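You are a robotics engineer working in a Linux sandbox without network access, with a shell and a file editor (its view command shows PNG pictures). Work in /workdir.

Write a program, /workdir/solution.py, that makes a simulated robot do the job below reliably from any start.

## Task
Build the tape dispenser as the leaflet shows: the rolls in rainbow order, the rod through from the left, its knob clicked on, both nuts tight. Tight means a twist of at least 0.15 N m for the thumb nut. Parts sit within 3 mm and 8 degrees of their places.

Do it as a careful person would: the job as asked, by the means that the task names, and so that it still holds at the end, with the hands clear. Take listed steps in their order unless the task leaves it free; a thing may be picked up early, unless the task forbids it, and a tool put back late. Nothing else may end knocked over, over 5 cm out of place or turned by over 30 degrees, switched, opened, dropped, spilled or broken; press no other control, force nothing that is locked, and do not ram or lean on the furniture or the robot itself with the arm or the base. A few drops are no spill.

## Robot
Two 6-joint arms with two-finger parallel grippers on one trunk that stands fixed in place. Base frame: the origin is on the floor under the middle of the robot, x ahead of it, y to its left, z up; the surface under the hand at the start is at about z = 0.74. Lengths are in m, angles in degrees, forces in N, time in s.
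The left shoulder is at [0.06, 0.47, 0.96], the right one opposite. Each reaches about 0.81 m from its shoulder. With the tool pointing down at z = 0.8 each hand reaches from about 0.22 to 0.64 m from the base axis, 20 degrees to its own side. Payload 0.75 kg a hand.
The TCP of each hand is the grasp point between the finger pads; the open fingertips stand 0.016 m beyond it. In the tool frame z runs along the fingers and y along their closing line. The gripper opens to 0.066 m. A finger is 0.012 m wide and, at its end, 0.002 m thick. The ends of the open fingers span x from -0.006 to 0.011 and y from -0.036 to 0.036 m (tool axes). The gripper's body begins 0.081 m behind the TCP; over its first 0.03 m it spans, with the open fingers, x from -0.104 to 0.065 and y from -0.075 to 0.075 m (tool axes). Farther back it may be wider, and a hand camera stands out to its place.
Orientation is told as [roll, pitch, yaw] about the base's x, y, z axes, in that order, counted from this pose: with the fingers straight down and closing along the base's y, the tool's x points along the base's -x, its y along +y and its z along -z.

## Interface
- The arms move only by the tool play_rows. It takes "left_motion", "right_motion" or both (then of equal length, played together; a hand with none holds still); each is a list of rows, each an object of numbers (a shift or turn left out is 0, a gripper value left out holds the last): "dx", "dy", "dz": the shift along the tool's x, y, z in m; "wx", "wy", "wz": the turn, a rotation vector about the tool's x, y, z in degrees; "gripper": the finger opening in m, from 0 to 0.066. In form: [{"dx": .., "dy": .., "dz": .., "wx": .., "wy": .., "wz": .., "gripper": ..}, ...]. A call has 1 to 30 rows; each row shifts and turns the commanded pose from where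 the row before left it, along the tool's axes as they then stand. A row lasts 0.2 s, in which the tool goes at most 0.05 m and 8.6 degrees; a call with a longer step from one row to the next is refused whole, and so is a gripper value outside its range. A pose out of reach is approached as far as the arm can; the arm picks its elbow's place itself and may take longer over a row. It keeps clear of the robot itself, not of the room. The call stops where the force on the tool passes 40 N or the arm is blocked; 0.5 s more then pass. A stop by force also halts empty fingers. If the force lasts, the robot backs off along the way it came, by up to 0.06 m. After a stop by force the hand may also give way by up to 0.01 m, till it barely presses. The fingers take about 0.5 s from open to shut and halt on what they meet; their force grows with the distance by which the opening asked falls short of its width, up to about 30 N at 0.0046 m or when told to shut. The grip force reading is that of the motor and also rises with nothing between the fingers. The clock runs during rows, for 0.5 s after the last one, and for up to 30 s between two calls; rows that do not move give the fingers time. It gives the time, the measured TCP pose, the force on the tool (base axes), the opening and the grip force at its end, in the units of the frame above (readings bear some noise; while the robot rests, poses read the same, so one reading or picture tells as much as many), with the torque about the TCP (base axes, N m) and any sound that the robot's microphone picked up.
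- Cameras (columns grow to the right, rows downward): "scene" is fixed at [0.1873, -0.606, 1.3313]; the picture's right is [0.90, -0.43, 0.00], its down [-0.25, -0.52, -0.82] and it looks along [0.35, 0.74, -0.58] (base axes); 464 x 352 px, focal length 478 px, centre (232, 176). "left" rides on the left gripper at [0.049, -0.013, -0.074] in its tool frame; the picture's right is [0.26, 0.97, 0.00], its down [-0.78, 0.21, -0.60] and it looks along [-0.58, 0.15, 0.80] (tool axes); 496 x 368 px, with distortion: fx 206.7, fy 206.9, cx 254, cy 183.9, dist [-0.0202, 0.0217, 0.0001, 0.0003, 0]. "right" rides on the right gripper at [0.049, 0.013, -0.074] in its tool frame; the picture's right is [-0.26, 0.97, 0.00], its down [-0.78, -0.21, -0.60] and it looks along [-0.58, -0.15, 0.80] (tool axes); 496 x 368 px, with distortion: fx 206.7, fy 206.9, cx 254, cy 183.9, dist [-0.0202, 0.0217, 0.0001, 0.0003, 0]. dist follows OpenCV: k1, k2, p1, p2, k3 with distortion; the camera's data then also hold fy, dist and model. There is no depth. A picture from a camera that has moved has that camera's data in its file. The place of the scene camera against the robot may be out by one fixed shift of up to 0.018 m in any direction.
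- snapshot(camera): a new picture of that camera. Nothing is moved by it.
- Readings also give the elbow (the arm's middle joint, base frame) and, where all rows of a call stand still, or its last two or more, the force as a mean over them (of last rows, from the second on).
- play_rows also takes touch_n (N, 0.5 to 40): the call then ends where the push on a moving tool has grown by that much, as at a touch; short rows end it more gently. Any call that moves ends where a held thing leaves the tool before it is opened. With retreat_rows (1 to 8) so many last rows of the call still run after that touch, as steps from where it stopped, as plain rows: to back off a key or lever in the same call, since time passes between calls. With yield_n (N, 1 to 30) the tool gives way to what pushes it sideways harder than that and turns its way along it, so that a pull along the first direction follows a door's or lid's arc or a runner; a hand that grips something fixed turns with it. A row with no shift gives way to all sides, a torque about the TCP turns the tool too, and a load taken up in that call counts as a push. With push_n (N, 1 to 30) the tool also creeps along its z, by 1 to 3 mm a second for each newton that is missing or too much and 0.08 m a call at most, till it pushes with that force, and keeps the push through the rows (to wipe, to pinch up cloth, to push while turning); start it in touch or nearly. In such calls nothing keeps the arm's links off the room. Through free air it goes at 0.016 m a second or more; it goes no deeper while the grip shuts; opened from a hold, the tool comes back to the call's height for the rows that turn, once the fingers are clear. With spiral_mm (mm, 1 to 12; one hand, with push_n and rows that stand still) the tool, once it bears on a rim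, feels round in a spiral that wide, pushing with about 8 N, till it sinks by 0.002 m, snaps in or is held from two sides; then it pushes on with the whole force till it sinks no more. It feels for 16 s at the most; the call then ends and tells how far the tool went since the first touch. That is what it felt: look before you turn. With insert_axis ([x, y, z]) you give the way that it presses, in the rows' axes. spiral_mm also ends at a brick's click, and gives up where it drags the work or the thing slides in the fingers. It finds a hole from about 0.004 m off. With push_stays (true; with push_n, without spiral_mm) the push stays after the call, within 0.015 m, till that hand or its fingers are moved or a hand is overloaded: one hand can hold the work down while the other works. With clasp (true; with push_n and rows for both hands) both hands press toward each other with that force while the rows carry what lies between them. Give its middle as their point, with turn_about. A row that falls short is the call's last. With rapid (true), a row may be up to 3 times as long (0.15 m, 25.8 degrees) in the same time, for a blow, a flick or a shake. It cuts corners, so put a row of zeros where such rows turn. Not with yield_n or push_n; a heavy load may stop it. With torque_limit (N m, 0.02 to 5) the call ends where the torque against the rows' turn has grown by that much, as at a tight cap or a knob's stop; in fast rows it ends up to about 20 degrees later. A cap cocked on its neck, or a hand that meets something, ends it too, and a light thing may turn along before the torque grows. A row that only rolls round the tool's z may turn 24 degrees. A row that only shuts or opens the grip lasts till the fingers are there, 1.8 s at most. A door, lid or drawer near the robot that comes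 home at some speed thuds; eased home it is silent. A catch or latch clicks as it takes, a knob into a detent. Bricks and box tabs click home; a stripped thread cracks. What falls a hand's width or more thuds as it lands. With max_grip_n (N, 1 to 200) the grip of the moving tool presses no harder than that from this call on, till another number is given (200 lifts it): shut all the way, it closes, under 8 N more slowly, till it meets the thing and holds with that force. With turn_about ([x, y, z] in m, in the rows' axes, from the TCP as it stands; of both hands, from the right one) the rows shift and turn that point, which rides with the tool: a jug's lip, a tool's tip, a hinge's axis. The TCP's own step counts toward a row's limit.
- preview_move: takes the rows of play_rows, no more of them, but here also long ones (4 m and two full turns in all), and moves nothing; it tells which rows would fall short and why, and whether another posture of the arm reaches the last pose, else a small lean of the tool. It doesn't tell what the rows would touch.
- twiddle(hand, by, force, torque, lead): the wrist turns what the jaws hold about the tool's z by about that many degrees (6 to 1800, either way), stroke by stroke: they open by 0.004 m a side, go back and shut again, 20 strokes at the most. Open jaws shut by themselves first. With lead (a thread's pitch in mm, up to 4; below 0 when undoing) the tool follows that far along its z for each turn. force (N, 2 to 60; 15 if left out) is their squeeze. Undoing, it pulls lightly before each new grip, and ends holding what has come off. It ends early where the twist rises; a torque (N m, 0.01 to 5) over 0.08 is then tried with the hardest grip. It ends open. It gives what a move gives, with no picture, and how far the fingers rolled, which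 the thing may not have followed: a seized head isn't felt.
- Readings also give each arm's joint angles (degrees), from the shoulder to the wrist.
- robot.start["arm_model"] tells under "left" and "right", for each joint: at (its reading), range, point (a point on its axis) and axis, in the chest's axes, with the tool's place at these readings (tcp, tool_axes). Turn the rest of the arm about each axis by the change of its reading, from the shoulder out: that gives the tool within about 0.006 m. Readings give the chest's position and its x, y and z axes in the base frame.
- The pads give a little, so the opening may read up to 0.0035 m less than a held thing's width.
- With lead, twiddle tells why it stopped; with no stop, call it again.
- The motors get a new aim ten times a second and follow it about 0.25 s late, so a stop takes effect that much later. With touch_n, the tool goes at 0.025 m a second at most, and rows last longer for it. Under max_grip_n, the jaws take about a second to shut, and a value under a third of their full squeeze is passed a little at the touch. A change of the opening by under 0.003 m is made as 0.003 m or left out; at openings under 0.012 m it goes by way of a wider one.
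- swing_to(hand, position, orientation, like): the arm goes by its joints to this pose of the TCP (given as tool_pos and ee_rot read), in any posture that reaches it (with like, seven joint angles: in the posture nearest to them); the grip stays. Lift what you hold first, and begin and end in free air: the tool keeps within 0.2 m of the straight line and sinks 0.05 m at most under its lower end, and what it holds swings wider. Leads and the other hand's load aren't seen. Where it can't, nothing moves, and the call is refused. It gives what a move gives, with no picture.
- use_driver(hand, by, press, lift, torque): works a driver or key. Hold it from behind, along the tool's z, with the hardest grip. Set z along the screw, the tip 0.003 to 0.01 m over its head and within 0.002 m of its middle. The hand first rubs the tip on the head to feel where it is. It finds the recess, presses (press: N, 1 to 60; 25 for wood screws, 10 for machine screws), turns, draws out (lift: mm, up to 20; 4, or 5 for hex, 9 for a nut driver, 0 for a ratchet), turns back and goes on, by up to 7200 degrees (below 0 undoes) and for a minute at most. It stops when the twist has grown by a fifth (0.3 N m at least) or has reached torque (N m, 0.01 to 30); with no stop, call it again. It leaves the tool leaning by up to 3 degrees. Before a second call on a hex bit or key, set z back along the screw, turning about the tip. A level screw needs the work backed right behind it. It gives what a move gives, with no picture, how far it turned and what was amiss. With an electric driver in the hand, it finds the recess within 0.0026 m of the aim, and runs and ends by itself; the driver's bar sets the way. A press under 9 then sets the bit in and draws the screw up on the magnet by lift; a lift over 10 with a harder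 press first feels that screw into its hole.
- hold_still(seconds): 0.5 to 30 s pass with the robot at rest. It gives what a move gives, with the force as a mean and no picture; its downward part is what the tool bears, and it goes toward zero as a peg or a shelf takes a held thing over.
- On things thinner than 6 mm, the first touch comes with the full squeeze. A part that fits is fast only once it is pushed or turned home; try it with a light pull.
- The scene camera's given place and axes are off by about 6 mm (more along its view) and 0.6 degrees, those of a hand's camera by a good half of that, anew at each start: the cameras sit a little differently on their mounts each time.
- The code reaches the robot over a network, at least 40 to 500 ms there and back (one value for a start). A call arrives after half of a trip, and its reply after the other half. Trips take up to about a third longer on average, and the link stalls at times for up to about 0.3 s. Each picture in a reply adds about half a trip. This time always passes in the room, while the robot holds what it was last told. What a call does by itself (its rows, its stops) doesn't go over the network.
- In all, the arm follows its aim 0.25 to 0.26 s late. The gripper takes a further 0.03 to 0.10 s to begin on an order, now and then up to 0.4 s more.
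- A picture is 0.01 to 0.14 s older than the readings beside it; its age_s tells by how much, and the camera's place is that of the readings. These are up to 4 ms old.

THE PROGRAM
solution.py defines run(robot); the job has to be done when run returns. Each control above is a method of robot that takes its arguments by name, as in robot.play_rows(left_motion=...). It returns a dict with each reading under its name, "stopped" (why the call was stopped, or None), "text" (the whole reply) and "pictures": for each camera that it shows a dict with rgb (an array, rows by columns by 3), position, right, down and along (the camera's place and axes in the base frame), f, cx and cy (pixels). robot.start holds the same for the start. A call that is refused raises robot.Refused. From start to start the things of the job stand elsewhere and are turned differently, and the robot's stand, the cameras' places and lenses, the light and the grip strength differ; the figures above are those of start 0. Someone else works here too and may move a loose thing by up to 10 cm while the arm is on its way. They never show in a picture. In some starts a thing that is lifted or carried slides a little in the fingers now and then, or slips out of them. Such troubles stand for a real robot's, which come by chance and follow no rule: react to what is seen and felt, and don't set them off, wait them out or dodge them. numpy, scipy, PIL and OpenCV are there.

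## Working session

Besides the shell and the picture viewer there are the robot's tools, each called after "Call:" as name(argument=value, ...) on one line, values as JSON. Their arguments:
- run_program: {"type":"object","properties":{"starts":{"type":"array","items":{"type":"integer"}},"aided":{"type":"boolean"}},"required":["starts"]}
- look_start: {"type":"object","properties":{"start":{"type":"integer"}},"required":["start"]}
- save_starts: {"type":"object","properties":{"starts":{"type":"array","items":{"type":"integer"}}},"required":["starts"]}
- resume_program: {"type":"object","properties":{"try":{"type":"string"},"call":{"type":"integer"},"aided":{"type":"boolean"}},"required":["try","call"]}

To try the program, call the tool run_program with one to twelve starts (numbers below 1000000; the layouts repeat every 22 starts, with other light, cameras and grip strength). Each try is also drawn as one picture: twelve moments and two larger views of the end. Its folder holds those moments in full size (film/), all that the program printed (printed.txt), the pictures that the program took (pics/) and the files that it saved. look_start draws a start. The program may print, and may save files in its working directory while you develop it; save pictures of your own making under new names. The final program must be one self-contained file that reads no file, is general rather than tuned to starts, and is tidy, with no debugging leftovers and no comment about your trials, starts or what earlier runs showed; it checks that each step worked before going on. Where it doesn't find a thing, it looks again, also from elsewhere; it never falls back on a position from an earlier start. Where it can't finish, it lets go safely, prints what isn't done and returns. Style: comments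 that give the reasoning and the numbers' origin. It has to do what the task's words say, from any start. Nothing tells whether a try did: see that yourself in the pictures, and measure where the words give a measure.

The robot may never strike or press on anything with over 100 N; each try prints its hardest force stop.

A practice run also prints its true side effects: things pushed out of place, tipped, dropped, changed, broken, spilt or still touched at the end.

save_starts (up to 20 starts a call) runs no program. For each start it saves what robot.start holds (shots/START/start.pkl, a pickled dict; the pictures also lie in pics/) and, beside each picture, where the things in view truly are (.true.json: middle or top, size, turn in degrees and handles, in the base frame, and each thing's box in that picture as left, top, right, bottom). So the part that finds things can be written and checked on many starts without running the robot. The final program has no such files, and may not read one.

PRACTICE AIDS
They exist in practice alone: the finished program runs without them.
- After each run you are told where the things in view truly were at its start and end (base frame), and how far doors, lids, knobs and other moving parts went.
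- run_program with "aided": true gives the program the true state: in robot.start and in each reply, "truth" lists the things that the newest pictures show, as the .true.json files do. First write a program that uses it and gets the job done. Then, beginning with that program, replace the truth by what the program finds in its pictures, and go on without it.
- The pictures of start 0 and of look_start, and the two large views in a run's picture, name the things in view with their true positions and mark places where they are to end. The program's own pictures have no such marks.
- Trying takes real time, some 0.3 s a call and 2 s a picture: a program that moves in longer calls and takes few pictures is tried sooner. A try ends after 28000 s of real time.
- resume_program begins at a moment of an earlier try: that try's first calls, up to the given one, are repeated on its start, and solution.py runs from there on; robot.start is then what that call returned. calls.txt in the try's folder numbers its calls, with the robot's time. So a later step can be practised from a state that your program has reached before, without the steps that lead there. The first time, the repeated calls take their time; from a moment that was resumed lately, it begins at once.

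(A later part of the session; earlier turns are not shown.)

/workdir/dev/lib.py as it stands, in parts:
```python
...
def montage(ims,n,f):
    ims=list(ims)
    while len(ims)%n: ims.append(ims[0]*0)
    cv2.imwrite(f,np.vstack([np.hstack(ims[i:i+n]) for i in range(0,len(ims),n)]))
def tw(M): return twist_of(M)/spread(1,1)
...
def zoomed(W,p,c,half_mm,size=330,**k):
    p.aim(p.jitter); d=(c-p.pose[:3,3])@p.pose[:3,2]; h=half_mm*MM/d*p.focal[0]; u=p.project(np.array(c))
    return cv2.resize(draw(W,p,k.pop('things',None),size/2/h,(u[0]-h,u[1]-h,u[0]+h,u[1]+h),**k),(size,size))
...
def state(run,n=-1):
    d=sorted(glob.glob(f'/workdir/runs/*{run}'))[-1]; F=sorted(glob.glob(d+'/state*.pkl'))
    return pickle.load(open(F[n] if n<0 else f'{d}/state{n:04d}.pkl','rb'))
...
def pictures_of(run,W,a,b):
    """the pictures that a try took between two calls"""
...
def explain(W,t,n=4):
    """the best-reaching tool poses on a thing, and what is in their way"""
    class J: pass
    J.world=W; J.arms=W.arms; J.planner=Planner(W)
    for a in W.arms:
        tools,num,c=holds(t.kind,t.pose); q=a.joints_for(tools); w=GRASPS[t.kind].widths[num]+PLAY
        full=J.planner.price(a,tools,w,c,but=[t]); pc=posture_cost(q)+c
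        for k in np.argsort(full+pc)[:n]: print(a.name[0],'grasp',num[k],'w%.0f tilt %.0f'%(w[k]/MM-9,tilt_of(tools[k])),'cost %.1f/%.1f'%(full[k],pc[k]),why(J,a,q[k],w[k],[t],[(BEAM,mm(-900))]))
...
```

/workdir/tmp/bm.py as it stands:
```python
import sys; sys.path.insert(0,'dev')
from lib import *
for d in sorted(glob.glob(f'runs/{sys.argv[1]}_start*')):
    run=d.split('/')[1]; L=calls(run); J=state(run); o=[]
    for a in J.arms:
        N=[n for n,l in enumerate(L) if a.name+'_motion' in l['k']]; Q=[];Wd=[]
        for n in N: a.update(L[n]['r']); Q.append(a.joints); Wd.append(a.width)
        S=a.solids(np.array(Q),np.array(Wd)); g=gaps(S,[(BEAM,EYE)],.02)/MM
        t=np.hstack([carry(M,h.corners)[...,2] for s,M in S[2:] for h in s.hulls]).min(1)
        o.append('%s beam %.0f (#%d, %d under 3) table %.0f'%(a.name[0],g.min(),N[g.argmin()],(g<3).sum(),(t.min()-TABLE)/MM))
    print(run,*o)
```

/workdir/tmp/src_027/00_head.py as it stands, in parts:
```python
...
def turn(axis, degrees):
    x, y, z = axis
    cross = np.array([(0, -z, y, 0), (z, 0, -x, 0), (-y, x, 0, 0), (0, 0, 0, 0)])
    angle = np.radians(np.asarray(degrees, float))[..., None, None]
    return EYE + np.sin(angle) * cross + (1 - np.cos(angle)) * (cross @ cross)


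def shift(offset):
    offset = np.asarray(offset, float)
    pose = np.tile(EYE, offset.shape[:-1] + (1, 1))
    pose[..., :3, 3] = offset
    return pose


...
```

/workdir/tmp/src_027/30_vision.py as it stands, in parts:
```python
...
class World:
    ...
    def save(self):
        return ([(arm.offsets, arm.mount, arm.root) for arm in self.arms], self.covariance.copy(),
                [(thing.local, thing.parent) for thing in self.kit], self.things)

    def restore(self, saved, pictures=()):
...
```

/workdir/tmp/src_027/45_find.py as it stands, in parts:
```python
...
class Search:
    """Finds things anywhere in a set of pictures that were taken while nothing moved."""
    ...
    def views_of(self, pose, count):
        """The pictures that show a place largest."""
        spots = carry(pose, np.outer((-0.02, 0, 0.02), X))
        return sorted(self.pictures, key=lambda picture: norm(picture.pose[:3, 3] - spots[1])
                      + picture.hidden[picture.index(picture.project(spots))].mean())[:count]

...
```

```bash
cd /workdir && cat src/40_plan.py
```

```text
# ---------------------------------------------------------------------------- planning

# The joints' ranges, less a margin. A straighter elbow reads its own friction as a force stop,
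# and near a straight wrist the two rolling joints would have to race.
LOWEST = np.array([-60, -70, 38, -150, 10, -168])
HIGHEST = np.array([120, 68.3, 165, 150, 121, 168])
STEEPEST = 58.0   # the hand's body meets the table if the tool leans farther
PLAY = 9 * MM     # the jaws open this much wider than what they are to take
PLATE_TILT = 9.0  # this keeps a plate's second corner clear while the first finds the slot
DETOUR = 5.0      # the cost of putting a thing down on the way to take it anew
PARK = np.array([5.0, -25, 120, 0, 80, 0])  # drawn back beside the work, where an arm neither hides nor hinders
# The cost of a sight line, from its x and y in a seat's axes.
ASPECTS = {"any": lambda x, y: 0 * x, "edge": lambda x, y: 4 * x ** 2, "face": lambda x, y: 10 * (1 - x ** 2) ** 3,
           "side": lambda x, y: 11.5 * (1 - y ** 2)}


def gaps(solids, obstacles, enough):
    """Least distance, up to enough, from each of a stack of placings of some solids to the obstacles."""
    least = np.full(len(solids[0][1]), enough)
    others = [(hull, inv(pose), carry(pose, hull.centre[None])[0]) for shape, pose in obstacles for hull in shape.hulls]
    for shape, poses in solids:
        for hull in shape.hulls:
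            centres = carry(poses, hull.centre[None])
            apart = norm(centres - np.reshape([each[2] for each in others], (-1, 3))) - [each[0].radius for each in others]
            for k in np.flatnonzero(apart.min(0) < hull.radius + enough):
                other, back, _ = others[k]
                near = np.flatnonzero((apart[:, k] < hull.radius + least) & (least > 0))
                near = near[other.parted(hull, back @ poses[near]) < least[near]]
                near = near[hull.parted(other, inv(back @ poses[near])) < least[near]]
                if len(near):
                    least[near] = np.minimum(least[near], other.gap(hull, back @ poses[near]))
    return least


def tilt_of(tools):
    return np.degrees(np.arccos(np.clip(-tools[..., 2, 2], -1, 1)))


def stretch_cost(shoulder, elbow):
    cost = (np.maximum(72 - elbow, 0) / 20) ** 2 + (np.maximum(50 - elbow, 0) / 5) ** 2
    return np.where((elbow < LOWEST[2]) | (shoulder > HIGHEST[1]), UNABLE, cost)


def posture_cost(joints):
    wrist = (np.maximum(30 - joints[..., 4], 0) / 15) ** 2 + (joints[..., 3] / 110) ** 2 + (joints[..., 5] / 250) ** 2
    outside = ((joints < LOWEST) | (joints > HIGHEST)).any(-1)
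    return stretch_cost(joints[..., 1], joints[..., 2]) + wrist + UNABLE * outside


def lean_cost(tools):
    # Jaws that do not close level press the thing on its support, and the lower finger soon meets that.
    return (tilt_of(tools) / 55) ** 2 + (tools[..., 2, 1] / 0.45) ** 2


def holds(kind, pose, taking=False):
    """All tool poses from above that hold a thing lying so, with the number of each one's grasp and a cost for leaning."""
    grasps = GRASPS[kind]
    tools = combine(pose, SYMMETRY[kind], grasps.closings if taking else grasps.poses)
    numbers = np.arange(len(tools)) % len(grasps.poses)
    able = (tilt_of(tools) < STEEPEST) & (np.abs(tools[:, 2, 1]) < 0.6) & (abs(pose[2, 0]) >= 0.75 * grasps.flat[numbers])
    return tools[able], numbers[able], lean_cost(tools[able])


def released(kind, seat):
    """Where a thing is let go: plates slide the last bit, which leaves the fingers room beside the rolls."""
    return mm(z=4 if kind in PLATES else 0.5) @ seat.pose


def entering(seat, axis, tilt):
    """Where a tilted thing is as its first end enters the seat: the end along an axis, or the other."""
    return seat.pose @ mm(z=8) @ turn(np.cross(Z, axis), (tilt, -tilt))


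def least_by(numbers, costs, count):
    """The least cost (last axis) for each number below count."""
    return np.stack([costs[..., numbers == k].min(-1, initial=UNABLE) for k in range(count)], -1)


class Planner:
    """Chooses grasps, ways and places to look from. It moves nothing."""

    def __init__(self, world):
        self.world = world
        self.arms = world.arms

    def other(self, arm):
        return self.arms[arm is self.arms[0]]

    def standing(self, but=()):
        """Solids of the things that no hand holds, but for some and what rides on them."""
        return [(thing.shape, thing.pose) for thing in self.world.things
                if not {thing, thing.parent} & {*but, *self.arms}]

    def room(self, arm, joints, width, but=(), rival=(), loaded=False):
        """The room around a hand for each row of joints, in mm as they count for a finger, up to 10: to known things, and to clutter.

        The hand's body swings farther and is known less well, so it needs more. The robot itself
        keeps its arms apart, so the rival's solids need the most.
        """
        solids, obstacles = arm.solids(joints, width), self.standing(but) + [(BEAM, EYE)]
        fine = solids[:2] + [(thing.shape, solids[2][1] @ thing.local)
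                             for thing in self.world.things if loaded and thing.parent is arm]
        rooms, heights = [gaps(fine, obstacles, 10 * MM), gaps(solids[2:], obstacles, 25 * MM) / 2.5], []
        if rival:
            rooms.append((gaps(fine + solids[2:], rival, 45 * MM) - 15 * MM) / 3)
        for group, floor, share in ((fine, TABLE - 6 * MM, 1), (solids[2:], TABLE, 0.4)):
            points = np.hstack([carry(poses, hull.points[::3]) for shape, poses in group for hull in shape.hulls])
            rooms.append((points[..., 2].min(1) - floor) * share)
            heights.append((points[..., 2] - self.world.clutter.height(points)).min(1))
        # The clutter's heights are upper bounds, so reaching into them is costly but not ruled out.
        return np.array([np.min(rooms, 0) / MM, np.interp(np.min(heights, 0) / MM, (-40, 0, 12), (1.2, 4, 10))])

    def price(self, arm, tools, widths, costs=0.0, run_up=None, **around):
        """The cost of putting the tool in each pose with its fingers so wide, perhaps after a straight run-up."""
        joints = arm.joints_for(tools)
        passed = [joints] if run_up is None else arm.joints_for(shift(np.outer(np.linspace(0, 1, 5), run_up))[:, None] @ tools)
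        costs = costs + posture_cost(np.array(passed)).max(0)
        able = np.flatnonzero(costs < UNABLE)
        if len(able):
            ends = [joints] if run_up is None or run_up[2] > 10 * MM else passed[::4]  # higher up there is more room anyway
            room, over = np.min([self.room(arm, end[able], np.broadcast_to(widths, costs.shape)[able], **around) for end in ends], 0)
            costs[able] += UNABLE * (room < 0.3) + (np.maximum(6 - room, 0) / 2.2) ** 2 + (np.maximum(7 - over, 0) / 1.5) ** 2
        return costs

    def handling(self, arm, thing, pose, taking, wanted=None, run_up=50 * MM * Z):
        """For each grasp: the cost of the best tool pose for taking a thing that lies so, or for putting it so, and that pose."""
        grasps = GRASPS[thing.kind]
        tools, numbers, costs = holds(thing.kind, pose, taking)
        if wanted is not None:
            costs[~wanted[numbers]] = UNABLE
        costs = self.price(arm, tools, grasps.widths[numbers] + (PLAY if taking else PLAY / 3), costs, run_up, but=[thing])
        best = np.tile(EYE, (len(grasps.poses), 1, 1))
        for row in np.argsort(-costs):
            best[numbers[row]] = tools[row]
        return least_by(numbers, costs, len(grasps.poses)), best

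    def rough(self, arm, kind, local, carriers):
        """The same from reach alone, for a thing that rides on each of a stack of level carriers."""
        tools, numbers, costs = holds(kind, local)
        wrists = carry(inv(arm.root) @ carriers, tools[:, :3, 3] - HAND * tools[:, :3, 2])
        costs = costs + stretch_cost(*arm.reach(wrists)[1:])
        # How far the low parts of the hand reach back toward the beam depends on the carrier's heading alone.
        hand = np.hstack([carry(tools, np.vstack([hull.corners for hull in arm.palm.hulls])),
                          carry(tools, mm(0, (-40, 40), -45)[:, :3, 3])])
        headings, which = np.unique(carriers[:, 0, :3], axis=0, return_inverse=True)
        back = np.where(hand[..., 2:] + carriers[0, 2, 3] < BEAM_Z * MM, hand @ headings.T, np.inf).min(1).T[which]
        costs = costs + UNABLE * (carriers[:, :1, 3] + back < (BEAM_X + 10) * MM)
        return least_by(numbers, costs, len(GRASPS[kind].poses))

    def takes(self, thing):
        """For each arm, the cost and the tool pose of each grasp. After mishaps, chance brings other grasps to the fore."""
        takes = {arm: self.handling(arm, thing, thing.pose, True) for arm in self.arms}
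        return {arm: (costs + self.world.random.uniform(0, 2 * max(thing.mishaps - 1, 0), len(costs)), tools)
                for arm, (costs, tools) in takes.items()}

    def puts(self, thing, seat):
        """For each arm that may fill a seat on the base, the cost of doing so with each grasp."""
        puts, run_up = {}, seat.run_up(thing.kind)
        for arm in self.arms:
            puts[arm] = self.handling(arm, thing, released(thing.kind, seat), False, run_up=run_up)[0]
            if thing.kind in PLATES:  # it goes in tilted one way or the other
                tilted = [self.handling(arm, thing, pose, False, puts[arm] < UNABLE)[0] for pose in entering(seat, Y, PLATE_TILT)]
                puts[arm] = np.maximum(puts[arm], np.min(tilted, 0))
            puts[arm] += GRASPS[thing.kind].costs
            if thing.kind == "rod":
                puts[arm] += self.handling(arm, thing, shift(run_up) @ seat.pose, False)[0]
            if thing.kind == "knob":  # the other hand has to back the rod
                rod = self.world.all("rod")[0]
                puts[arm] += self.nudging(self.other(arm), rod, rod.pose).min()
        return puts

    def nudging(self, arm, rod, home, rival=()):
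        """The cost of each way to push the rod home from where it lies."""
        tools = home @ NUDGES
        costs = (tilt_of(tools) / 55) ** 2 + UNABLE * (tilt_of(tools) > STEEPEST)
        return self.price(arm, tools, 0, costs, (rod.pose @ mm(-15) - home)[:3, 3], but=[rod], rival=rival)

    def pairing(self, things, seats):
        """Which of some like parts goes to which seat next.

        The hardest pair comes first, while there are still free seats in which to hand it over.
        """
        takes, puts = [self.takes(thing) for thing in things], [self.puts(things[0], seat) for seat in seats]
        costs = np.array([[min(min((take[arm][0] + put[arm]).min() for arm in put),
                               2 * DETOUR + min(take[arm][0].min() for arm in put) + min(each.min() for each in put.values()))
                           for put in puts] for take in takes])
        row, column = max(zip(*linear_sum_assignment(costs)), key=lambda pair: costs[pair] * (costs[pair] < UNABLE))
        return things[row], seats[column]

    def transfer(self, thing, seat):
        """The next carry of a thing toward its seat.

        Returns the whole cost, the arm, the tool's pose on the thing, its width there, and where to put it.
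        That is None if the thing can be taken but not set down squarely.
        """
        grasps, takes, puts = GRASPS[thing.kind], self.takes(thing), self.puts(thing, seat)

        def cheapest(onward, place):
            arm = min(onward, key=lambda arm: (takes[arm][0] + onward[arm]).min())
            costs = takes[arm][0] + onward[arm]
            return costs.min(), arm, takes[arm][1][costs.argmin()], grasps.widths[costs.argmin()], place

        best = cheapest(puts, seat)
        if best[0] < min(take[0].min() for take in takes.values()) + min(put.min() for put in puts.values()) + DETOUR + 1:
            return best
        places, guesses = self.stopovers(thing), []
        for place in places:
            there = {arm: self.rough(arm, thing.kind, place.pose, EYE[None])[0] for arm in self.arms}
            guesses.append(min((takes[arm][0] + there[arm]).min() for arm in takes)
                           + min((there[arm] + puts[arm]).min() for arm in puts) + DETOUR)
        order = np.argsort(guesses)
        for k in [k for k in order if places[k].carrier][:8] + [k for k in order if not places[k].carrier][:12]:
            if guesses[k] < min(best[0] - 1, UNABLE):
                pose = places[k].pose
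                later = min((self.handling(arm, thing, pose, True, puts[arm] < UNABLE)[0] + puts[arm]).min() for arm in puts)
                first = {arm: self.handling(arm, thing, pose, False, takes[arm][0] < UNABLE)[0] + later + DETOUR
                         for arm in takes}
                best = min(best, cheapest(first, places[k]), key=lambda option: option[0])
        return best if best[0] < UNABLE else cheapest(dict.fromkeys(self.arms, min(put.min() for put in puts.values())), None)

    def setting(self, thing, places):
        """The cheapest of some places for a thing as it is held: the cost, the place, and the turn of its symmetry."""
        arm, turns = thing.parent, combine(SYMMETRY[thing.kind])
        tools = combine([released(thing.kind, place) for place in places], inv(thing.local @ turns))
        costs = self.price(arm, tools, arm.width + PLAY / 3, lean_cost(tools), places[0].run_up(thing.kind), but=[thing])
        return costs.min(), places[costs.argmin() // len(turns)], turns[costs.argmin() % len(turns)]

    def stopovers(self, thing):
        """Where a thing can wait for another grasp: on the mat, where plates and rolls have to lie flat, or those in free seats."""
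        thin = thing.kind in PLATES + ["roll"]
        poses = self.free_spots(thing, RESTS[thing.kind][:1 if thin else None], np.arange(0, 360, 360 if thing.kind == "roll" else 20))
        return thin * free_seats(self.world, thing.kind) + [Seat(None, pose) for pose in self.world.random.permutation(poses)[:400]]

    def free_spots(self, thing, rests, yaws, margin=0.025):
        """Poses for a thing on the bare mat, with a margin to everything else."""
        x, y = np.mgrid[0.24:0.62:0.03, -0.3:0.3:0.03].reshape(2, -1)
        poses = combine(shift(np.c_[x, y, 0 * x + TABLE]), turn(Z, yaws), rests)
        outline = np.vstack([hull.points[::4] for hull in thing.shape.hulls[:2]])
        poses = poses[self.world.clutter.distance(carry(poses, outline)).min(1) > margin]
        return poses[gaps([(thing.shape, poses)], self.standing([thing]), margin) >= margin] if len(poses) else poses

    def detours(self, arm, goal):
        """The joints at the corners of ever wider ways to a goal: straight, over the top, and round by some point."""
        ends, random = np.array([arm.joints, arm.joints_for(goal)]), self.world.random
        for k, height in enumerate([0, 0.09, 0.13, 0.18, 0.24, 0.32, *random.uniform(0.05, 0.2, 40)]):
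            over = np.array([arm.pose, goal])
            over[:, 2, 3] = np.maximum(over[:, 2, 3], TABLE + height)
            corners = arm.joints_for(over)
            if k > 5:
                corners = np.insert(corners, 1, random.normal(dot(random.dirichlet((1, 1, 1), 6), np.c_[corners.T, PARK]), 15), 0)
            yield [ends[0], *np.clip(corners, np.minimum(LOWEST, ends.min(0)), np.maximum(HIGHEST, ends.max(0))), ends[1]]

    def route(self, arm, goal):
        """Joints along a way to the goal that keeps clear of everything, as low as it can be; or None."""
        rival, best = self.other(arm).solids(self.other(arm).joints, self.other(arm).width), (np.inf, None)
        for stops in self.detours(arm, goal):
            if len(stops) > 4 and best[0] < 4:
                break
            path = np.vstack([np.linspace(a, b, int(np.abs((b - a) / (1, 1, 1, 3, 3, 5)).max()) + 2)
                              for a, b in zip(stops, stops[1:])])
            room = self.room(arm, path, arm.width, rival=rival, loaded=True).min(0)
            places = arm.pose_at(path)[:, :3, 3]
            # Near a tight start or goal the way may be as tight as they are.
            need = np.min([room[end] - 1 + norm(places - places[end]) / MM / 8 for end in (0, -1)], 0)
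            lack = (np.minimum(need, 9.5) - room).max()
            if lack <= 0:
                return path
            if lack < best[0] and room.min() > min(room[0], room[-1], 4) - 1:
                best = lack, path
        return best[1]

    def viewpoints(self, arm, targets, rival, unlike, frame, aspect):
        """Tool poses, best first, from which a hand's camera sees the target points.

        They keep clear of the rival's solids, differ from its sight line, and show the wanted aspect of a frame.
        """
        centre, distance = targets.mean(0), 0.15
        ahead = np.degrees(np.arctan2(*(centre - arm.shoulder)[1::-1]))
        tools = combine(shift(centre), turn(Z, ahead + np.array([-35, 0, 35])), turn(Y, (20, 0, -25, -50)), TOOL_DOWN,
                        turn(Z, np.arange(0, 360, 30)))
        # This sight line passes just beyond the open fingertips, where they hide nothing.
        sight = arm.mount[:3, :3] @ unit(Z - 0.25 * Y)
        reaches = distance * np.array([1, 1.3, 1.8])
        tools = combine(tools, shift(-arm.mount[:3, 3] - np.outer(reaches, sight)))
        joints, eyes = arm.joints_for(tools), (tools @ arm.mount)[:, :3, 3]
        costs = 3 * np.log(norm(eyes - centre) / distance) + np.abs(joints - arm.joints).sum(1) / 400
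        aslant = ASPECTS[aspect](*(unit(centre - eyes) @ frame[:3, :2]).T)
        costs += 3 * np.maximum(unit(centre - eyes) @ unlike, 0) ** 4 + aslant
        near = [thing for thing in self.world.things if norm(thing.pose[:3, 3] - centre) < 12 * MM]
        for target in targets:
            hidden = np.zeros(len(tools), bool)
            for shape, pose in [*rival, *self.standing(near), (BEAM, EYE)]:
                for hull in shape.hulls:
                    hidden |= hull.blocks(carry(inv(pose), target[None])[0], carry(inv(pose), eyes), -1 * MM)
            costs += hidden * 6 / len(targets)
        first = np.argsort(costs + posture_cost(joints))[:300]
        costs = self.price(arm, tools[first], WIDE, costs[first], rival=rival)
        order = np.argsort(costs)
        return tools[first[order[costs[order] < 12 + 0.7 * aslant.max()]]]
```

```bash
cd /workdir && cat src/10_shapes.py | sed -n 95,233p; cat src/20_arm.py
```

```text
        sides = unit(np.cross(np.c_[np.roll(outline, -1, 0) - outline, np.zeros(len(outline))], Z))
        for corner, before, after in zip(outline, np.roll(sides, 1, 0), sides):
            if before @ after < 0.5:
                self.line(np.r_[corner, low], np.r_[corner, high], before, after, frame)
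        return self.solid([(*corner, z) for corner in outline for z in (low, high)], frame)

    def cylinder(self, radius, low, high, frame=EYE, bore=0.0, rounded=0.0):
        for z, up, inset in ((low, -1, 0), (high, 1, rounded)):
            self.rim(circle(radius - inset, sides=int(np.clip(radius * 1.5, 8, 24))), z, up, frame)
            if bore:
                self.rim(circle(bore, sides=int(np.clip(bore * 1.5, 8, 24))), z, up, frame, inner=True)
            self.line(low * Z, high * Z, 0 * Z, 0 * Z, frame, radius=up * radius)
        return self.solid([(*corner, z) for corner in circle(radius * 0.99, sides=12) for z in (low, high)], frame)

    def inset(self, millimetres):
        """Points of the solids' edges, drawn inward by so much along each axis."""
        return np.vstack([hull.points + np.sign(millimetres) * np.clip(hull.centre - hull.points, *np.multiply((-MM, MM), abs(millimetres)))
                          for hull in self.hulls])

    def facing(self, eye, rows=slice(None)):
        """Places and tangents of the edge samples, and which of them face an eye (or each of a stack)."""
        edges = self.edges[rows]
        tangent, radius = edges[:, 3:6], edges[:, 12:13]
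        sight = eye[..., None, :] - edges[:, :3]
        seen = np.maximum(dot(sight, edges[:, 6:9]), dot(sight, edges[:, 9:12])) > 0.1 * norm(sight)
        places = edges[:, :3] + 0 * sight
        rounded = radius[:, 0] != 0
        if rounded.any():
            across = np.cross(tangent[rounded], sight[..., rounded, :])
            lean = np.clip(radius[rounded] / norm(across)[..., None], -1, 1)
            across = unit(across)
            places[..., rounded, :] += radius[rounded] * (
                np.sqrt(1 - lean ** 2) * across + lean * np.cross(across, tangent[rounded]))
        return places, tangent, seen | rounded


# The kit, measured in pictures. The base's x runs from the leaflet's left to its right and its
# studs are at the front (-y). Plates, rolls, rod and knob all have the rod's axis as their own x.
ALONG_X = turn(unit(X + Y + Z), 120)  # a prism's x, y, z become y, z, x
BASE_TOP, AXIS_Y, AXIS_Z, ROLL_Z = 16.0, 24.0, 33.0, 31.0
SLOTS = [-80.5, -52.0, -26.0, 0.0, 26.0, 52.0, 80.5]
POCKETS = [-65.0, -39.0, -13.0, 13.0, 39.0, 65.0]
STUDS, STUD_Y, COLLAR_TOP, STUD_TOP = [-70.0, 70.0], -42.0, 28.0, 54.0
PLATE_FOOT = -28.0  # from the hole down to a plate's lower edge
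RACK_SLOTS = [-93.0, -62.0, -31.0, 0.0, 31.0, 62.0, 93.0]
RACK_POCKETS = [-102.0, -68.0, -34.0, 0.0, 34.0, 68.0, 102.0]
RAINBOW = ["red", "orange", "yellow", "green", "blue", "violet"]


def slotted(shape, places, y):
    for k, x in enumerate(places):
        shape.rim(rectangle(x, y, 9.7 if k in (0, 6) else 4.7, 50.8), BASE_TOP, 1, inner=True, dark=1)
    return shape


def base_shape():
    shape = slotted(Shape(6).prism(rectangle(0, 0, 190, 120), 0, BASE_TOP), SLOTS, AXIS_Y)
    for x in POCKETS:
        shape.rim(rectangle(x, AXIS_Y, 16.9, 28.1), BASE_TOP, 1, inner=True, dark=1)
    for x in STUDS:
        shape.cylinder(7, BASE_TOP, COLLAR_TOP, mm(x, STUD_Y)).cylinder(2.8, COLLAR_TOP, STUD_TOP, mm(x, STUD_Y))
    return shape


def plate_shape(thickness, height, rounding):
    top = PLATE_FOOT + height - rounding
    outline = np.vstack([[(-25, PLATE_FOOT), (25, PLATE_FOOT)],
                         arc(25 - rounding, top, rounding, np.linspace(0, 90, 6)),
                         arc(rounding - 25, top, rounding, np.linspace(90, 180, 6))])
    shape = Shape(4).prism(outline, -thickness / 2, thickness / 2, ALONG_X)
    for side in (-1, 1):
        shape.rim(circle(6.9, sides=12), side * thickness / 2, side, ALONG_X, inner=True)
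    return shape


def roll_rack_shape():
    shape = Shape(6).prism(rectangle(0, 0, 240, 50), 0, 14)
    for x in RACK_POCKETS[1:-1]:  # one end has the knob's pocket, so both are left out
        shape.rim(rectangle(x, 0, 18, 28), 14, 1, inner=True, dark=1)
    return shape


def rest_shape():
    shape = Shape(6).prism(rectangle(0, 0, 200, 75), 0, 4)
    for x in (-45, 55):
        shape.prism(rectangle(x, 0, 10, 75), 4, 16).solid(block((x - 5, x + 5), (14, 34.5), (16, 21)))
    return shape


def bar_shape():
    shape = Shape(5).prism(rectangle(0, 0, 170, 18), -6, 6)
    for x, side in itertools.product(STUDS, (-1, 1)):
        shape.rim(circle(3.5, x, sides=8), 6 * side, side, inner=True)
    return shape


SHAPES = {
    "base": base_shape(),
    "plate rack": slotted(Shape(6).prism(rectangle(0, 0, 220, 66), 0, BASE_TOP), RACK_SLOTS, 0),
    "roll rack": roll_rack_shape(),
    "rest": rest_shape(),
    "roll": Shape(4).cylinder(20.8, -7.5, 7.5, ALONG_X, bore=15.6),
    "divider": plate_shape(4, 54, 15),
    "end plate": plate_shape(9, 62, 15),
    "rod": Shape(5).cylinder(10.6, -100.6, -81.2, ALONG_X).cylinder(6, -81.2, 98, ALONG_X),
    "knob": (Shape(3).cylinder(10.9, -9.7, 9.6, ALONG_X, rounded=0.8).rim(circle(10.9, sides=16), 1.6, 0, ALONG_X)  # a seam
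             .rim(circle(6.3, sides=12), -9.7, -1, ALONG_X, inner=True)),
    "bar": bar_shape(),
    "nut": Shape(3).cylinder(12.1, -2.3, 7.5, bore=2.6).cylinder(7.5, -7.5, -2.3),
}

# The hand in its tool frame, from the robot's description and its own pictures. A finger is drawn
# from its inner tip outward; its inner face leans away by 5 degrees, so flat things are held at the tip.
FINGERTIP = 16.3
WIDE = 0.066
PAD_X = 2.5  # the middle of the fingertip is this far beside the TCP


def finger_shape(side):
    return (Shape()
            .solid(np.array(block((-2.5, 7.5), (0, 2), [FINGERTIP]) + block((-17, 19), (5.5, 21), [-38])) * (1, side, 1), spacing=3)
            .solid(np.array(block((-17, 20), (5.5, 27), [-38]) + block((-23, 28), (7, 30), (-47, -81))) * (1, side, 1), spacing=10))


def palm_shape(side):
    return (Shape()
            .solid(block((-32, 32), (-75, 75), (-81, -112)), spacing=15)  # the fingers' rail
            .solid(block((30, 66), (-5 * side, 31 * side), (-66, -108)), spacing=15)  # the camera
            .solid(block((-106, -30), (-25, 25), (-81, -155)), spacing=15)  # the bracket opposite
            .solid(block((-34, 34), (-34, 34), (-112, -230)), spacing=25))


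FINGERS = {side: finger_shape(side) for side in (-1, 1)}
FOREARM = Shape().solid(block((-35, 35), (-45, 45), (-310, 20)), spacing=30)

# The beam that carries the arms stands over the table's near edge. This is its upper front edge,
# with 8 mm added, as the robot holds its arms that far off it.
BEAM_X, BEAM_Z = 185.0, 842.0
BEAM = Shape().solid(block((-100, BEAM_X), (-380, 380), (700, BEAM_Z)), spacing=10)
# ---------------------------------------------------------------------------- kinematics

# Link lengths and the upper arm's crank, as robot.start["arm_model"] gives them.
UPPER_ARM, CRANK, LOWER_ARM, HAND = 0.30585, 11.227, 0.3, 0.1998


class Arm:
    """One arm: its kinematics, its latest readings, and how the real arm differs from them.

    The readings are off by a fixed amount in each joint (offsets) and in the arm's footing (root),
    and the camera sits a little off its mount. All three are estimated from the pictures.
    "Read" poses are in the robot's own terms; all others are where things really are.
    """

    def __init__(self, name, start):
        model = start["arm_model"][name]
        self.name = name
        self.side = -1 if name == "left" else 1
        self.shoulder = np.add(model["point"][1], start["chest position"])
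        self.palm = palm_shape(self.side)
        self.offsets, self.root = np.zeros(6), EYE
        self.update(start)
        self.read_mount = inv(self.read_pose) @ camera_pose(start["pictures"][name])
        self.mount = self.read_mount
        self.command, self.in_step = self.read_pose, False  # the commanded pose, and whether it is known exactly
        self.trim = np.zeros(6)

    def update(self, reply):
        self.read_pose = shift(reply[self.name + "_tool_pos"])
        turned = Rotation.from_euler("xyz", reply[self.name + "_ee_rot"], degrees=True)
        self.read_pose[:3, :3] = turned.as_matrix() @ TOOL_DOWN[:3, :3]
        self.joints = self.inverse(self.read_pose)
        self.width = reply[self.name + "_width"]
        self.force, self.torque = np.array(reply[self.name + "_force"]), np.array(reply[self.name + "_wrist_torque"])

    def links(self, joints):
        """Read poses of the wrist's centre (z along the forearm) and of the tool."""
        q = np.moveaxis(joints, -1, 0)
        wrist = (shift(self.shoulder) @ turn(Z, self.side * q[0]) @ turn(Y, q[1] + CRANK) @ shift(UPPER_ARM * Z)
                 @ turn(Y, q[2] - CRANK) @ shift(LOWER_ARM * Z) @ turn(Z, self.side * q[3]))
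        return wrist, wrist @ turn(Y, q[4]) @ turn(Z, self.side * q[5]) @ shift(HAND * Z)

    def forward(self, joints):
        return self.links(joints)[1]

    def reach(self, wrists):
        """The first three joints for read places of the wrist, elbow up. Out of reach, the arm is straight."""
        wrists = wrists - self.shoulder
        cosine = (dot(wrists, wrists) - UPPER_ARM ** 2 - LOWER_ARM ** 2) / (2 * UPPER_ARM * LOWER_ARM)
        bend = np.arccos(np.clip(cosine, -1, 1))
        lean = (np.arctan2(norm(wrists[..., :2]), wrists[..., 2])
                - np.arctan2(LOWER_ARM * np.sin(bend), UPPER_ARM + LOWER_ARM * np.cos(bend)))
        swing = np.arctan2(wrists[..., 1], wrists[..., 0])
        return self.side * np.degrees(swing), np.degrees(lean) - CRANK, np.degrees(bend) + CRANK

    def inverse(self, read_pose):
        """Joints for a read pose of the tool, with the wrist bent forward."""
        waist, shoulder, elbow = self.reach(read_pose[..., :3, 3] - HAND * read_pose[..., :3, 2])
        rest = turn(Y, -shoulder - elbow) @ turn(Z, -self.side * waist) @ read_pose
        return np.stack([waist, shoulder, elbow,
                         self.side * np.degrees(np.arctan2(rest[..., 1, 2], rest[..., 0, 2])),
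                         np.degrees(np.arccos(np.clip(rest[..., 2, 2], -1, 1))),
                         self.side * np.degrees(np.arctan2(rest[..., 2, 1], -rest[..., 2, 0]))], -1)

    def levers(self, joints, point=EYE):
        """How a point on the tool moves (m a radian) with each joint."""
        places = (self.forward(joints + 0.01 * np.eye(7, 6)) @ point)[:, :3, 3]
        return (places[:6] - places[6]) / (0.01 * DEG)

    def lag(self, joints):
        """How far the commands must lead the joints to bear the arm's weight, and beyond that to overcome friction.

        Both grow with the lever that the hand has on a joint. The numbers are fitted to commands and readings.
        """
        lever = -self.levers(joints)[:, 2]
        sag = self.trim + (0, 0.08, -0.31, 0.03, 0, 0) - lever * (0, 2.91, 0.11, 2.39, 1.06, 0)
        return sag, (0.15, 0.19, 0.45, 0.09, 0.2, 0.2) + np.abs(lever) * (0, 1.8, 0, 0.82, 0.51, 0)

    def lose_step(self):
        """The robot has put its command to where the arm is, which is known only roughly."""
        self.command, self.in_step = self.forward(self.joints + self.lag(self.joints)[0]), False

    def pose_at(self, joints):
        return self.root @ self.forward(joints + self.offsets)

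    def joints_for(self, pose):
        return self.inverse(inv(self.root) @ pose) - self.offsets

    @property
    def pose(self):
        return self.pose_at(self.joints)

    def solids(self, joints, width):
        """(shape, pose) of the fingers, the hand's body and the forearm."""
        wrist, tool = (self.root @ link for link in self.links(joints + self.offsets))
        fingers = [(FINGERS[side], tool @ mm(y=side * width / 2 / MM)) for side in (-1, 1)]
        return fingers + [(self.palm, tool), (FOREARM, wrist)]


def camera_pose(picture):
    pose = shift(picture["position"])
    axes = np.array([picture["right"], picture["down"], picture["along"]]).T
    pose[:3, :3] = Rotation.from_matrix(axes).as_matrix()
    return pose
```

```bash
cd /workdir && cat > tmp/d98.py <<'E'
exec(open('dev/lib.py').read())
J=state('027_start98',394); W=J.world
P=pictures_of('027_start98',W,347,395)
print(len(P))
t=[t for t in W.kit if t not in W.things][0]
print(t.name,t.pose[:3,3])
S=Search(W,P)
best=None
for yaw in (-130,50,-40,140):
    pose=shift((.192,.116,TABLE))@turn(Z,yaw)@RESTS['divider'][0]
    sv=W.save()
    W.set(t,pose,ANYHOW,None); r=S.fit(t,S.views_of(pose,8)); print(yaw,r,t.pose[:3,3]/MM,tw(inv(pose)@t.pose))
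    if best is None or r[0]>best[0]: best=r[0],t.pose.copy()
    W.restore(sv,P)
W.set(t,best[1],ANYHOW/3,None)
V=S.views_of(t.pose,8)
montage([zoomed(W,p,t.pose[:3,3],70) for p in V],4,'tmp/a.png')
explain(W,t,8)
pickle.dump(best[1],open('tmp/d98.pkl','wb'))
E
python tmp/d98.py
```

```text
Traceback (most recent call last):
  File "/workdir/tmp/d98.py", line 2, in <module>
    J=state('027_start98',394); W=J.world
  File "<string>", line 102, in state
ModuleNotFoundError: No module named 'lib'
```

```bash
cd /workdir && head -3 tmp/bm.py; sed -i "1s/.*/import sys; sys.path.insert(0,'dev'); from lib import */" tmp/d98.py; python tmp/d98.py
```

```text
import sys; sys.path.insert(0,'dev')
from lib import *
for d in sorted(glob.glob(f'runs/{sys.argv[1]}_start*')):
20
divider [ 0.35  0.03  0.89]
-130 (np.float64(0.7115384615384616), np.float64(52.0)) [ 194.61  114.20  743.63] [-1.63  3.16 -0.30 -0.56  0.43  0.26]
50 (np.float64(0.4423076923076923), np.float64(52.0)) [ 195.46  115.75  743.20] [-1.20 -2.81  2.04  1.46  1.16 -1.35]
-40 (np.float64(0.4772727272727273), np.float64(44.0)) [ 193.69  114.64  742.89] [-0.89  0.05  2.17 -0.67  0.56  0.02]
140 (np.float64(0.625), np.float64(56.0)) [ 193.21  115.93  743.03] [-1.03 -0.72 -0.97  0.38  0.93 -0.96]
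l grasp 84 w20 tilt 1 cost 1013.9/0.2 [69.4 27.5 116.1 -1.1 39.7 118.9] beam -2.1
l grasp 90 w21 tilt 1 cost 1015.4/0.4 [70.8 29.8 111.3 -1.0 42.2 -149.8] beam -2.5
l grasp 96 w21 tilt 1 cost 1015.4/0.4 [70.8 29.8 111.3 -1.0 42.2 -149.8] beam -2.5
l grasp 104 w23 tilt 20 cost 1016.2/0.1 [61.9 38.5 96.8 7.9 66.5 15.9] base 4.7, red roll 3.0, orange roll 6.6, beam -2.8
l grasp 110 w23 tilt 20 cost 1016.2/0.1 [61.9 38.5 96.8 7.9 66.5 15.9] base 4.7, red roll 3.0, orange roll 6.6, beam -2.8
l grasp 111 w23 tilt 20 cost 1022.2/0.6 [62.1 37.7 98.1 8.0 66.1 -164.0] base 9.6, beam -4.2
l grasp 105 w23 tilt 20 cost 1022.2/0.6 [62.1 37.7 98.1 8.0 66.1 -164.0] base 9.6, beam -4.2
l grasp 77 w20 tilt 20 cost 1026.5/0.3 [57.0 29.2 116.8 35.7 35.9 75.4] end plate -0.9, beam -5.3
r grasp 104 w23 tilt 20 cost 1021.4/5.4 [71.0 65.3 41.7 19.0 65.9 107.2] base 4.7, red roll 3.0, orange roll 6.6, beam -2.8
r grasp 110 w23 tilt 20 cost 1021.4/5.4 [71.0 65.3 41.7 19.0 65.9 107.2] base 4.7, red roll 3.0, orange roll 6.6, beam -2.8
r grasp 96 w21 tilt 1 cost 1021.5/6.5 [79.3 64.8 40.1 -1.5 73.7 -57.4] beam -2.5
r grasp 90 w21 tilt 1 cost 1021.5/6.5 [79.3 64.8 40.1 -1.5 73.7 -57.4] beam -2.5
r grasp 105 w23 tilt 20 cost 1027.9/6.3 [71.4 65.7 40.6 18.8 66.5 -72.1] base 3.9, beam -4.2
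r grasp 111 w23 tilt 20 cost 1027.9/6.3 [71.4 65.7 40.6 18.8 66.5 -72.1] base 3.9, beam -4.2
r grasp 82 w20 tilt 20 cost 1041.0/0.4 [83.2 54.8 63.1 -16.3 44.6 45.4] beam -8.0
r grasp 113 w54 tilt 40 cost 1089.4/1.2 [65.2 60.8 58.9 45.3 57.6 83.7] base -3.2, divider 1.3, yellow roll -1.7, red roll -8.1, orange roll -6.7, green roll 3.9, beam -14.7, table 3.2
```

View /workdir/tmp/a.png

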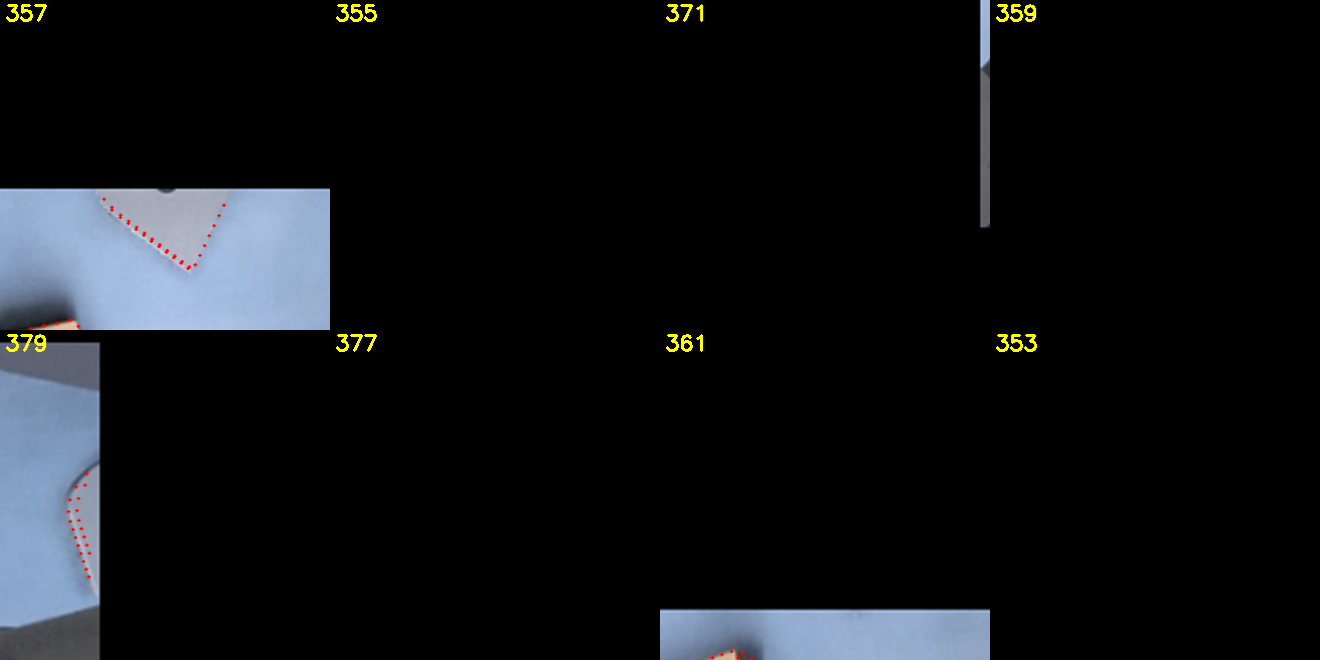

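```bash
cd /workdir && cat src/30_vision.py | sed -n 1,200p
```

```text
# ---------------------------------------------------------------------------- pictures

EDGE_BINS = 8  # directions told apart when edges are looked up


class Picture:
    """A picture from a hand's camera, with the arms' readings at its time."""

    def __init__(self, data, arm, arms):
        self.rgb, self.arm = data["rgb"], arm
        self.focal = np.array([data["f"], data["fy"]])
        self.centre = np.array([data["cx"], data["cy"]]) - 0.5
        self.lens = np.array(data["dist"], float)
        self.size = np.array(self.rgb.shape[1::-1])
        self.joints = {each: each.joints for each in arms}
        self.widths = {each: each.width for each in arms}
        self.joints[arm] = arm.inverse(camera_pose(data) @ inv(arm.read_mount))
        self.aim(EYE)

    def aim(self, jitter):
        """Place the camera by the latest estimate of the arm's errors, and a small error of this picture alone."""
        self.jitter = jitter
        self.pose = self.arm.pose_at(self.joints[self.arm]) @ self.arm.mount @ jitter

    def pixels(self, local):
        """Pixels of points given in the camera's own axes; what lies behind it lands far outside."""
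        flat = local[..., :2] / np.maximum(local[..., 2:], 1e-6)
        x, y = flat[..., 0], flat[..., 1]
        r2 = np.minimum(x * x + y * y, 4.0)
        k1, k2, p1, p2, k3 = self.lens
        gain = 1 + r2 * (k1 + r2 * (k2 + r2 * k3)) + 2 * np.clip(p1 * y + p2 * x, -0.1, 0.1)
        return np.stack([x * gain + p2 * r2, y * gain + p1 * r2], -1) * self.focal + self.centre

    def project(self, points):
        return self.pixels((points - self.pose[:3, 3]) @ self.pose[:3, :3])

    def rays(self, pixels):
        """Unit sight lines in the camera's own axes."""
        scaled = ((np.asarray(pixels, float) - self.centre) / self.focal).reshape(-1, 1, 2)
        flat = cv2.undistortPoints(scaled, np.eye(3), self.lens)[:, 0]
        return unit(np.c_[flat, np.ones(len(flat))])

    def inside(self, pixels, margin=3):
        return ((pixels > margin) & (pixels < self.size - 1 - margin)).all(-1)

    def cover(self, solids, grow):
        """Mask of what the given (shape, pose) pairs cover, grown by some pixels."""
        mask = np.zeros(self.rgb.shape[:2], np.uint8)
        for shape, pose in solids:
            for hull in shape.hulls:
                local = carry(inv(self.pose) @ pose, hull.points)
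                local = local[local[:, 2] > 0.004]
                if len(local) > 2:
                    outline = cv2.convexHull(np.clip(self.pixels(local), -4000, 4000).round().astype(np.int32))
                    cv2.fillConvexPoly(mask, outline, 1)
        return cv2.dilate(mask, np.ones((2 * grow + 1,) * 2, np.uint8)) > 0

    def robot_solids(self):
        """What of the robot can stand in this picture; a hand's camera sees only its fingers."""
        return [(BEAM, EYE)] + [solid for arm, joints in self.joints.items()
                                for solid in arm.solids(joints, self.widths[arm])[:2 if arm is self.arm else 4]]

    @cached_property
    def hidden(self):
        """Mask of the robot and of the picture's border, where nothing is known."""
        mask = self.cover(self.robot_solids(), 4)
        mask[[0, -1]] = mask[:, [0, -1]] = True
        return mask

    @cached_property
    def glare(self):
        return cv2.erode(self.rgb[..., 1], np.ones((3, 3))) > 242

    def index(self, pixels):
        """Rows and columns of the nearest pixels; what lies outside gets the border."""
        nearest = np.clip(pixels + 0.5, 0, self.size - 1).astype(np.int32)
        return nearest[..., 1], nearest[..., 0]

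    def tints(self):
        """Colours as complex numbers: the angle is the hue, the size is the saturation."""
        rgb = cv2.GaussianBlur(self.rgb, (0, 0), 0.8).astype(np.float32)
        return rgb @ np.exp(2j * np.pi / 3 * np.arange(3)).astype(np.complex64) / (rgb.mean(2) + 5)

    @cached_property
    def features(self):
        """Brightness and two colour differences, scaled so that a faint edge is about 1 a pixel.

        Colour counts more than brightness, as shadows and highlights hardly change it.
        """
        rgb = self.rgb.astype(np.float32)
        red, green, blue = cv2.split(rgb / (rgb.mean(2, keepdims=True) + 25))
        bright = rgb.mean(2) / (np.percentile(rgb[::8, ::8], 75) + 20)
        colours = cv2.GaussianBlur(cv2.merge([red - blue, 1.3 * green - 0.65 * (red + blue)]), (0, 0), 0.6)
        return np.dstack([bright, colours]).astype(np.float32) * 28

    @cached_property
    def edge_distance(self):
        """For each edge direction, every pixel's distance (in quarter pixels) to such an edge; 255 if hidden."""
        smooth = cv2.GaussianBlur(self.features, (0, 0), 0.6)
        dx, dy = (cv2.Scharr(smooth, cv2.CV_32F, *order) / 32 for order in ((1, 0), (0, 1)))
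        along, across = dot(dx, dx) - dot(dy, dy), 2 * dot(dx, dy)
        strength, angle = np.hypot(along, across) ** 0.5, np.arctan2(across, along) / 2
        edges = cv2.Canny(*((100 * strength * part(angle)).astype(np.int16) for part in (np.cos, np.sin)),
                          60, 110, L2gradient=True) > 0
        maps = []
        for k in range(EDGE_BINS):
            like = edges & ~self.hidden & (np.cos(2 * (angle - k * np.pi / EDGE_BINS)) > 0.72)
            distance = cv2.distanceTransform((~like).astype(np.uint8), cv2.DIST_L2, 3)
            maps.append(np.where(self.hidden, 255, np.minimum(distance, 63) * 4).astype(np.uint8))
        return np.array(maps)


def sample(image, pixels):
    """Values of an image at a two-dimensional array of pixels."""
    return cv2.remap(image, pixels.astype(np.float32), None, cv2.INTER_LINEAR, borderMode=cv2.BORDER_REPLICATE)


def edges_across(features, pixels, normals, dark, reach):
    """Offsets (in pixels, along each normal) and strengths of the three clearest edges within reach."""
    steps = np.arange(-reach - 1.5, reach + 1.6, 0.5)
    line = pixels[:, None] + steps[:, None] * normals[:, None]
    sideways = (normals[:, ::-1] * (1, -1))[:, None]
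    profile = sum(sample(features, line + k * sideways) for k in (-1.2, 0, 1.2)) / 3
    slope = (profile[:, 3:] - profile[:, :-3]) / 1.5
    strength = np.where(dark[:, None] & (slope[..., 0] < 0), 0, norm(slope))
    before, here, after = strength[:, :-2], strength[:, 1:-1], strength[:, 2:]
    peak = np.where((here > before) & (here >= after) & (here > 0.6), here, 0)
    offset = steps[2:-3] + 0.25 + 0.25 * (before - after) / np.minimum(before - 2 * here + after, -1e-6)
    best = np.argsort(-peak, 1)[:, :3]
    peak, offset = np.take_along_axis(peak, best, 1), np.take_along_axis(offset, best, 1)
    return np.where(peak > 0.2 * peak[:, :1], offset, 99.0), peak


class Thing:
    """A rigid thing. Its pose is kept relative to what carries it: a thing, an arm, or the room."""

    def __init__(self, kind, first_column):
        self.kind = self.name = kind
        self.shape = SHAPES[kind]
        self.local, self.parent = EYE, None
        self.hue = self.number = None  # a roll's colour, and its place in the rainbow
        self.fast = False  # whether it is fitted so that it cannot leave its seat
        self.mishaps = 0
        self.columns = slice(first_column, first_column + 6)

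    def pose_in(self, picture=None):
        if isinstance(self.parent, Arm):
            return self.parent.pose_at(picture.joints[self.parent] if picture else self.parent.joints) @ self.local
        return self.parent.pose_in(picture) @ self.local if self.parent else self.local

    pose = property(pose_in)


class World:
    """The arms' errors and the poses of all things, as one Gaussian estimate that pictures refine."""

    def __init__(self, start):
        self.arms = [Arm(name, start) for name in ("left", "right")]
        self.kit = [Thing(kind, 36 + 6 * k) for k, kind in enumerate(KIT)]
        self.things = []  # those whose place is known
        self.random = np.random.default_rng(0)
        self.mat = {}  # its colour in each camera
        self.clutter = None
        # 18 numbers for each arm, as large as the robot's description says: joint offsets, camera mount, footing.
        arm = np.r_[np.array([0.6, 0.6, 0.6, 2, 2, 3]) * DEG, spread(3, 0.35), spread(4, 0.3)]
        self.covariance = np.diag(np.r_[arm, arm, np.ones(6 * len(KIT))] ** 2)

    def save(self):
        return ([(arm.offsets, arm.mount, arm.root) for arm in self.arms], self.covariance.copy(),
                [(thing.local, thing.parent) for thing in self.kit], self.things)

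    def restore(self, saved, pictures=()):
        errors, covariance, places, self.things = saved
        self.covariance = covariance.copy()
        for arm, each in zip(self.arms, errors):
            arm.offsets, arm.mount, arm.root = each
        for thing, each in zip(self.kit, places):
            thing.local, thing.parent = each
        for picture in pictures:
            picture.aim(EYE)

    def set(self, thing, pose, doubt, parent=None):
        """Put a thing into the estimate, with what rides on it, and forget where it was."""
        self.things = [each for each in self.kit if each in self.things or thing in (each, each.parent)]
        thing.local, thing.parent = (inv(parent.pose) @ pose if parent else pose), parent
        self.covariance[thing.columns] = self.covariance[:, thing.columns] = 0
        self.loosen(thing, doubt)

    def loosen(self, thing, doubt):
        """Allow for a thing having moved; the doubt's columns are the twists that are to be expected."""
        self.covariance[thing.columns, thing.columns] += doubt @ doubt.T

    def forget(self, thing):
        """Take a thing out of the estimate; its pose stays as the last known one."""
        self.things = [other for other in self.things if thing not in (other, other.parent)]
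        thing.local, thing.parent, thing.hue = thing.pose, None, None

    def load(self, arm):
        """The thing in a hand, or None."""
        return next((thing for thing in self.things if thing.parent is arm), None)
```

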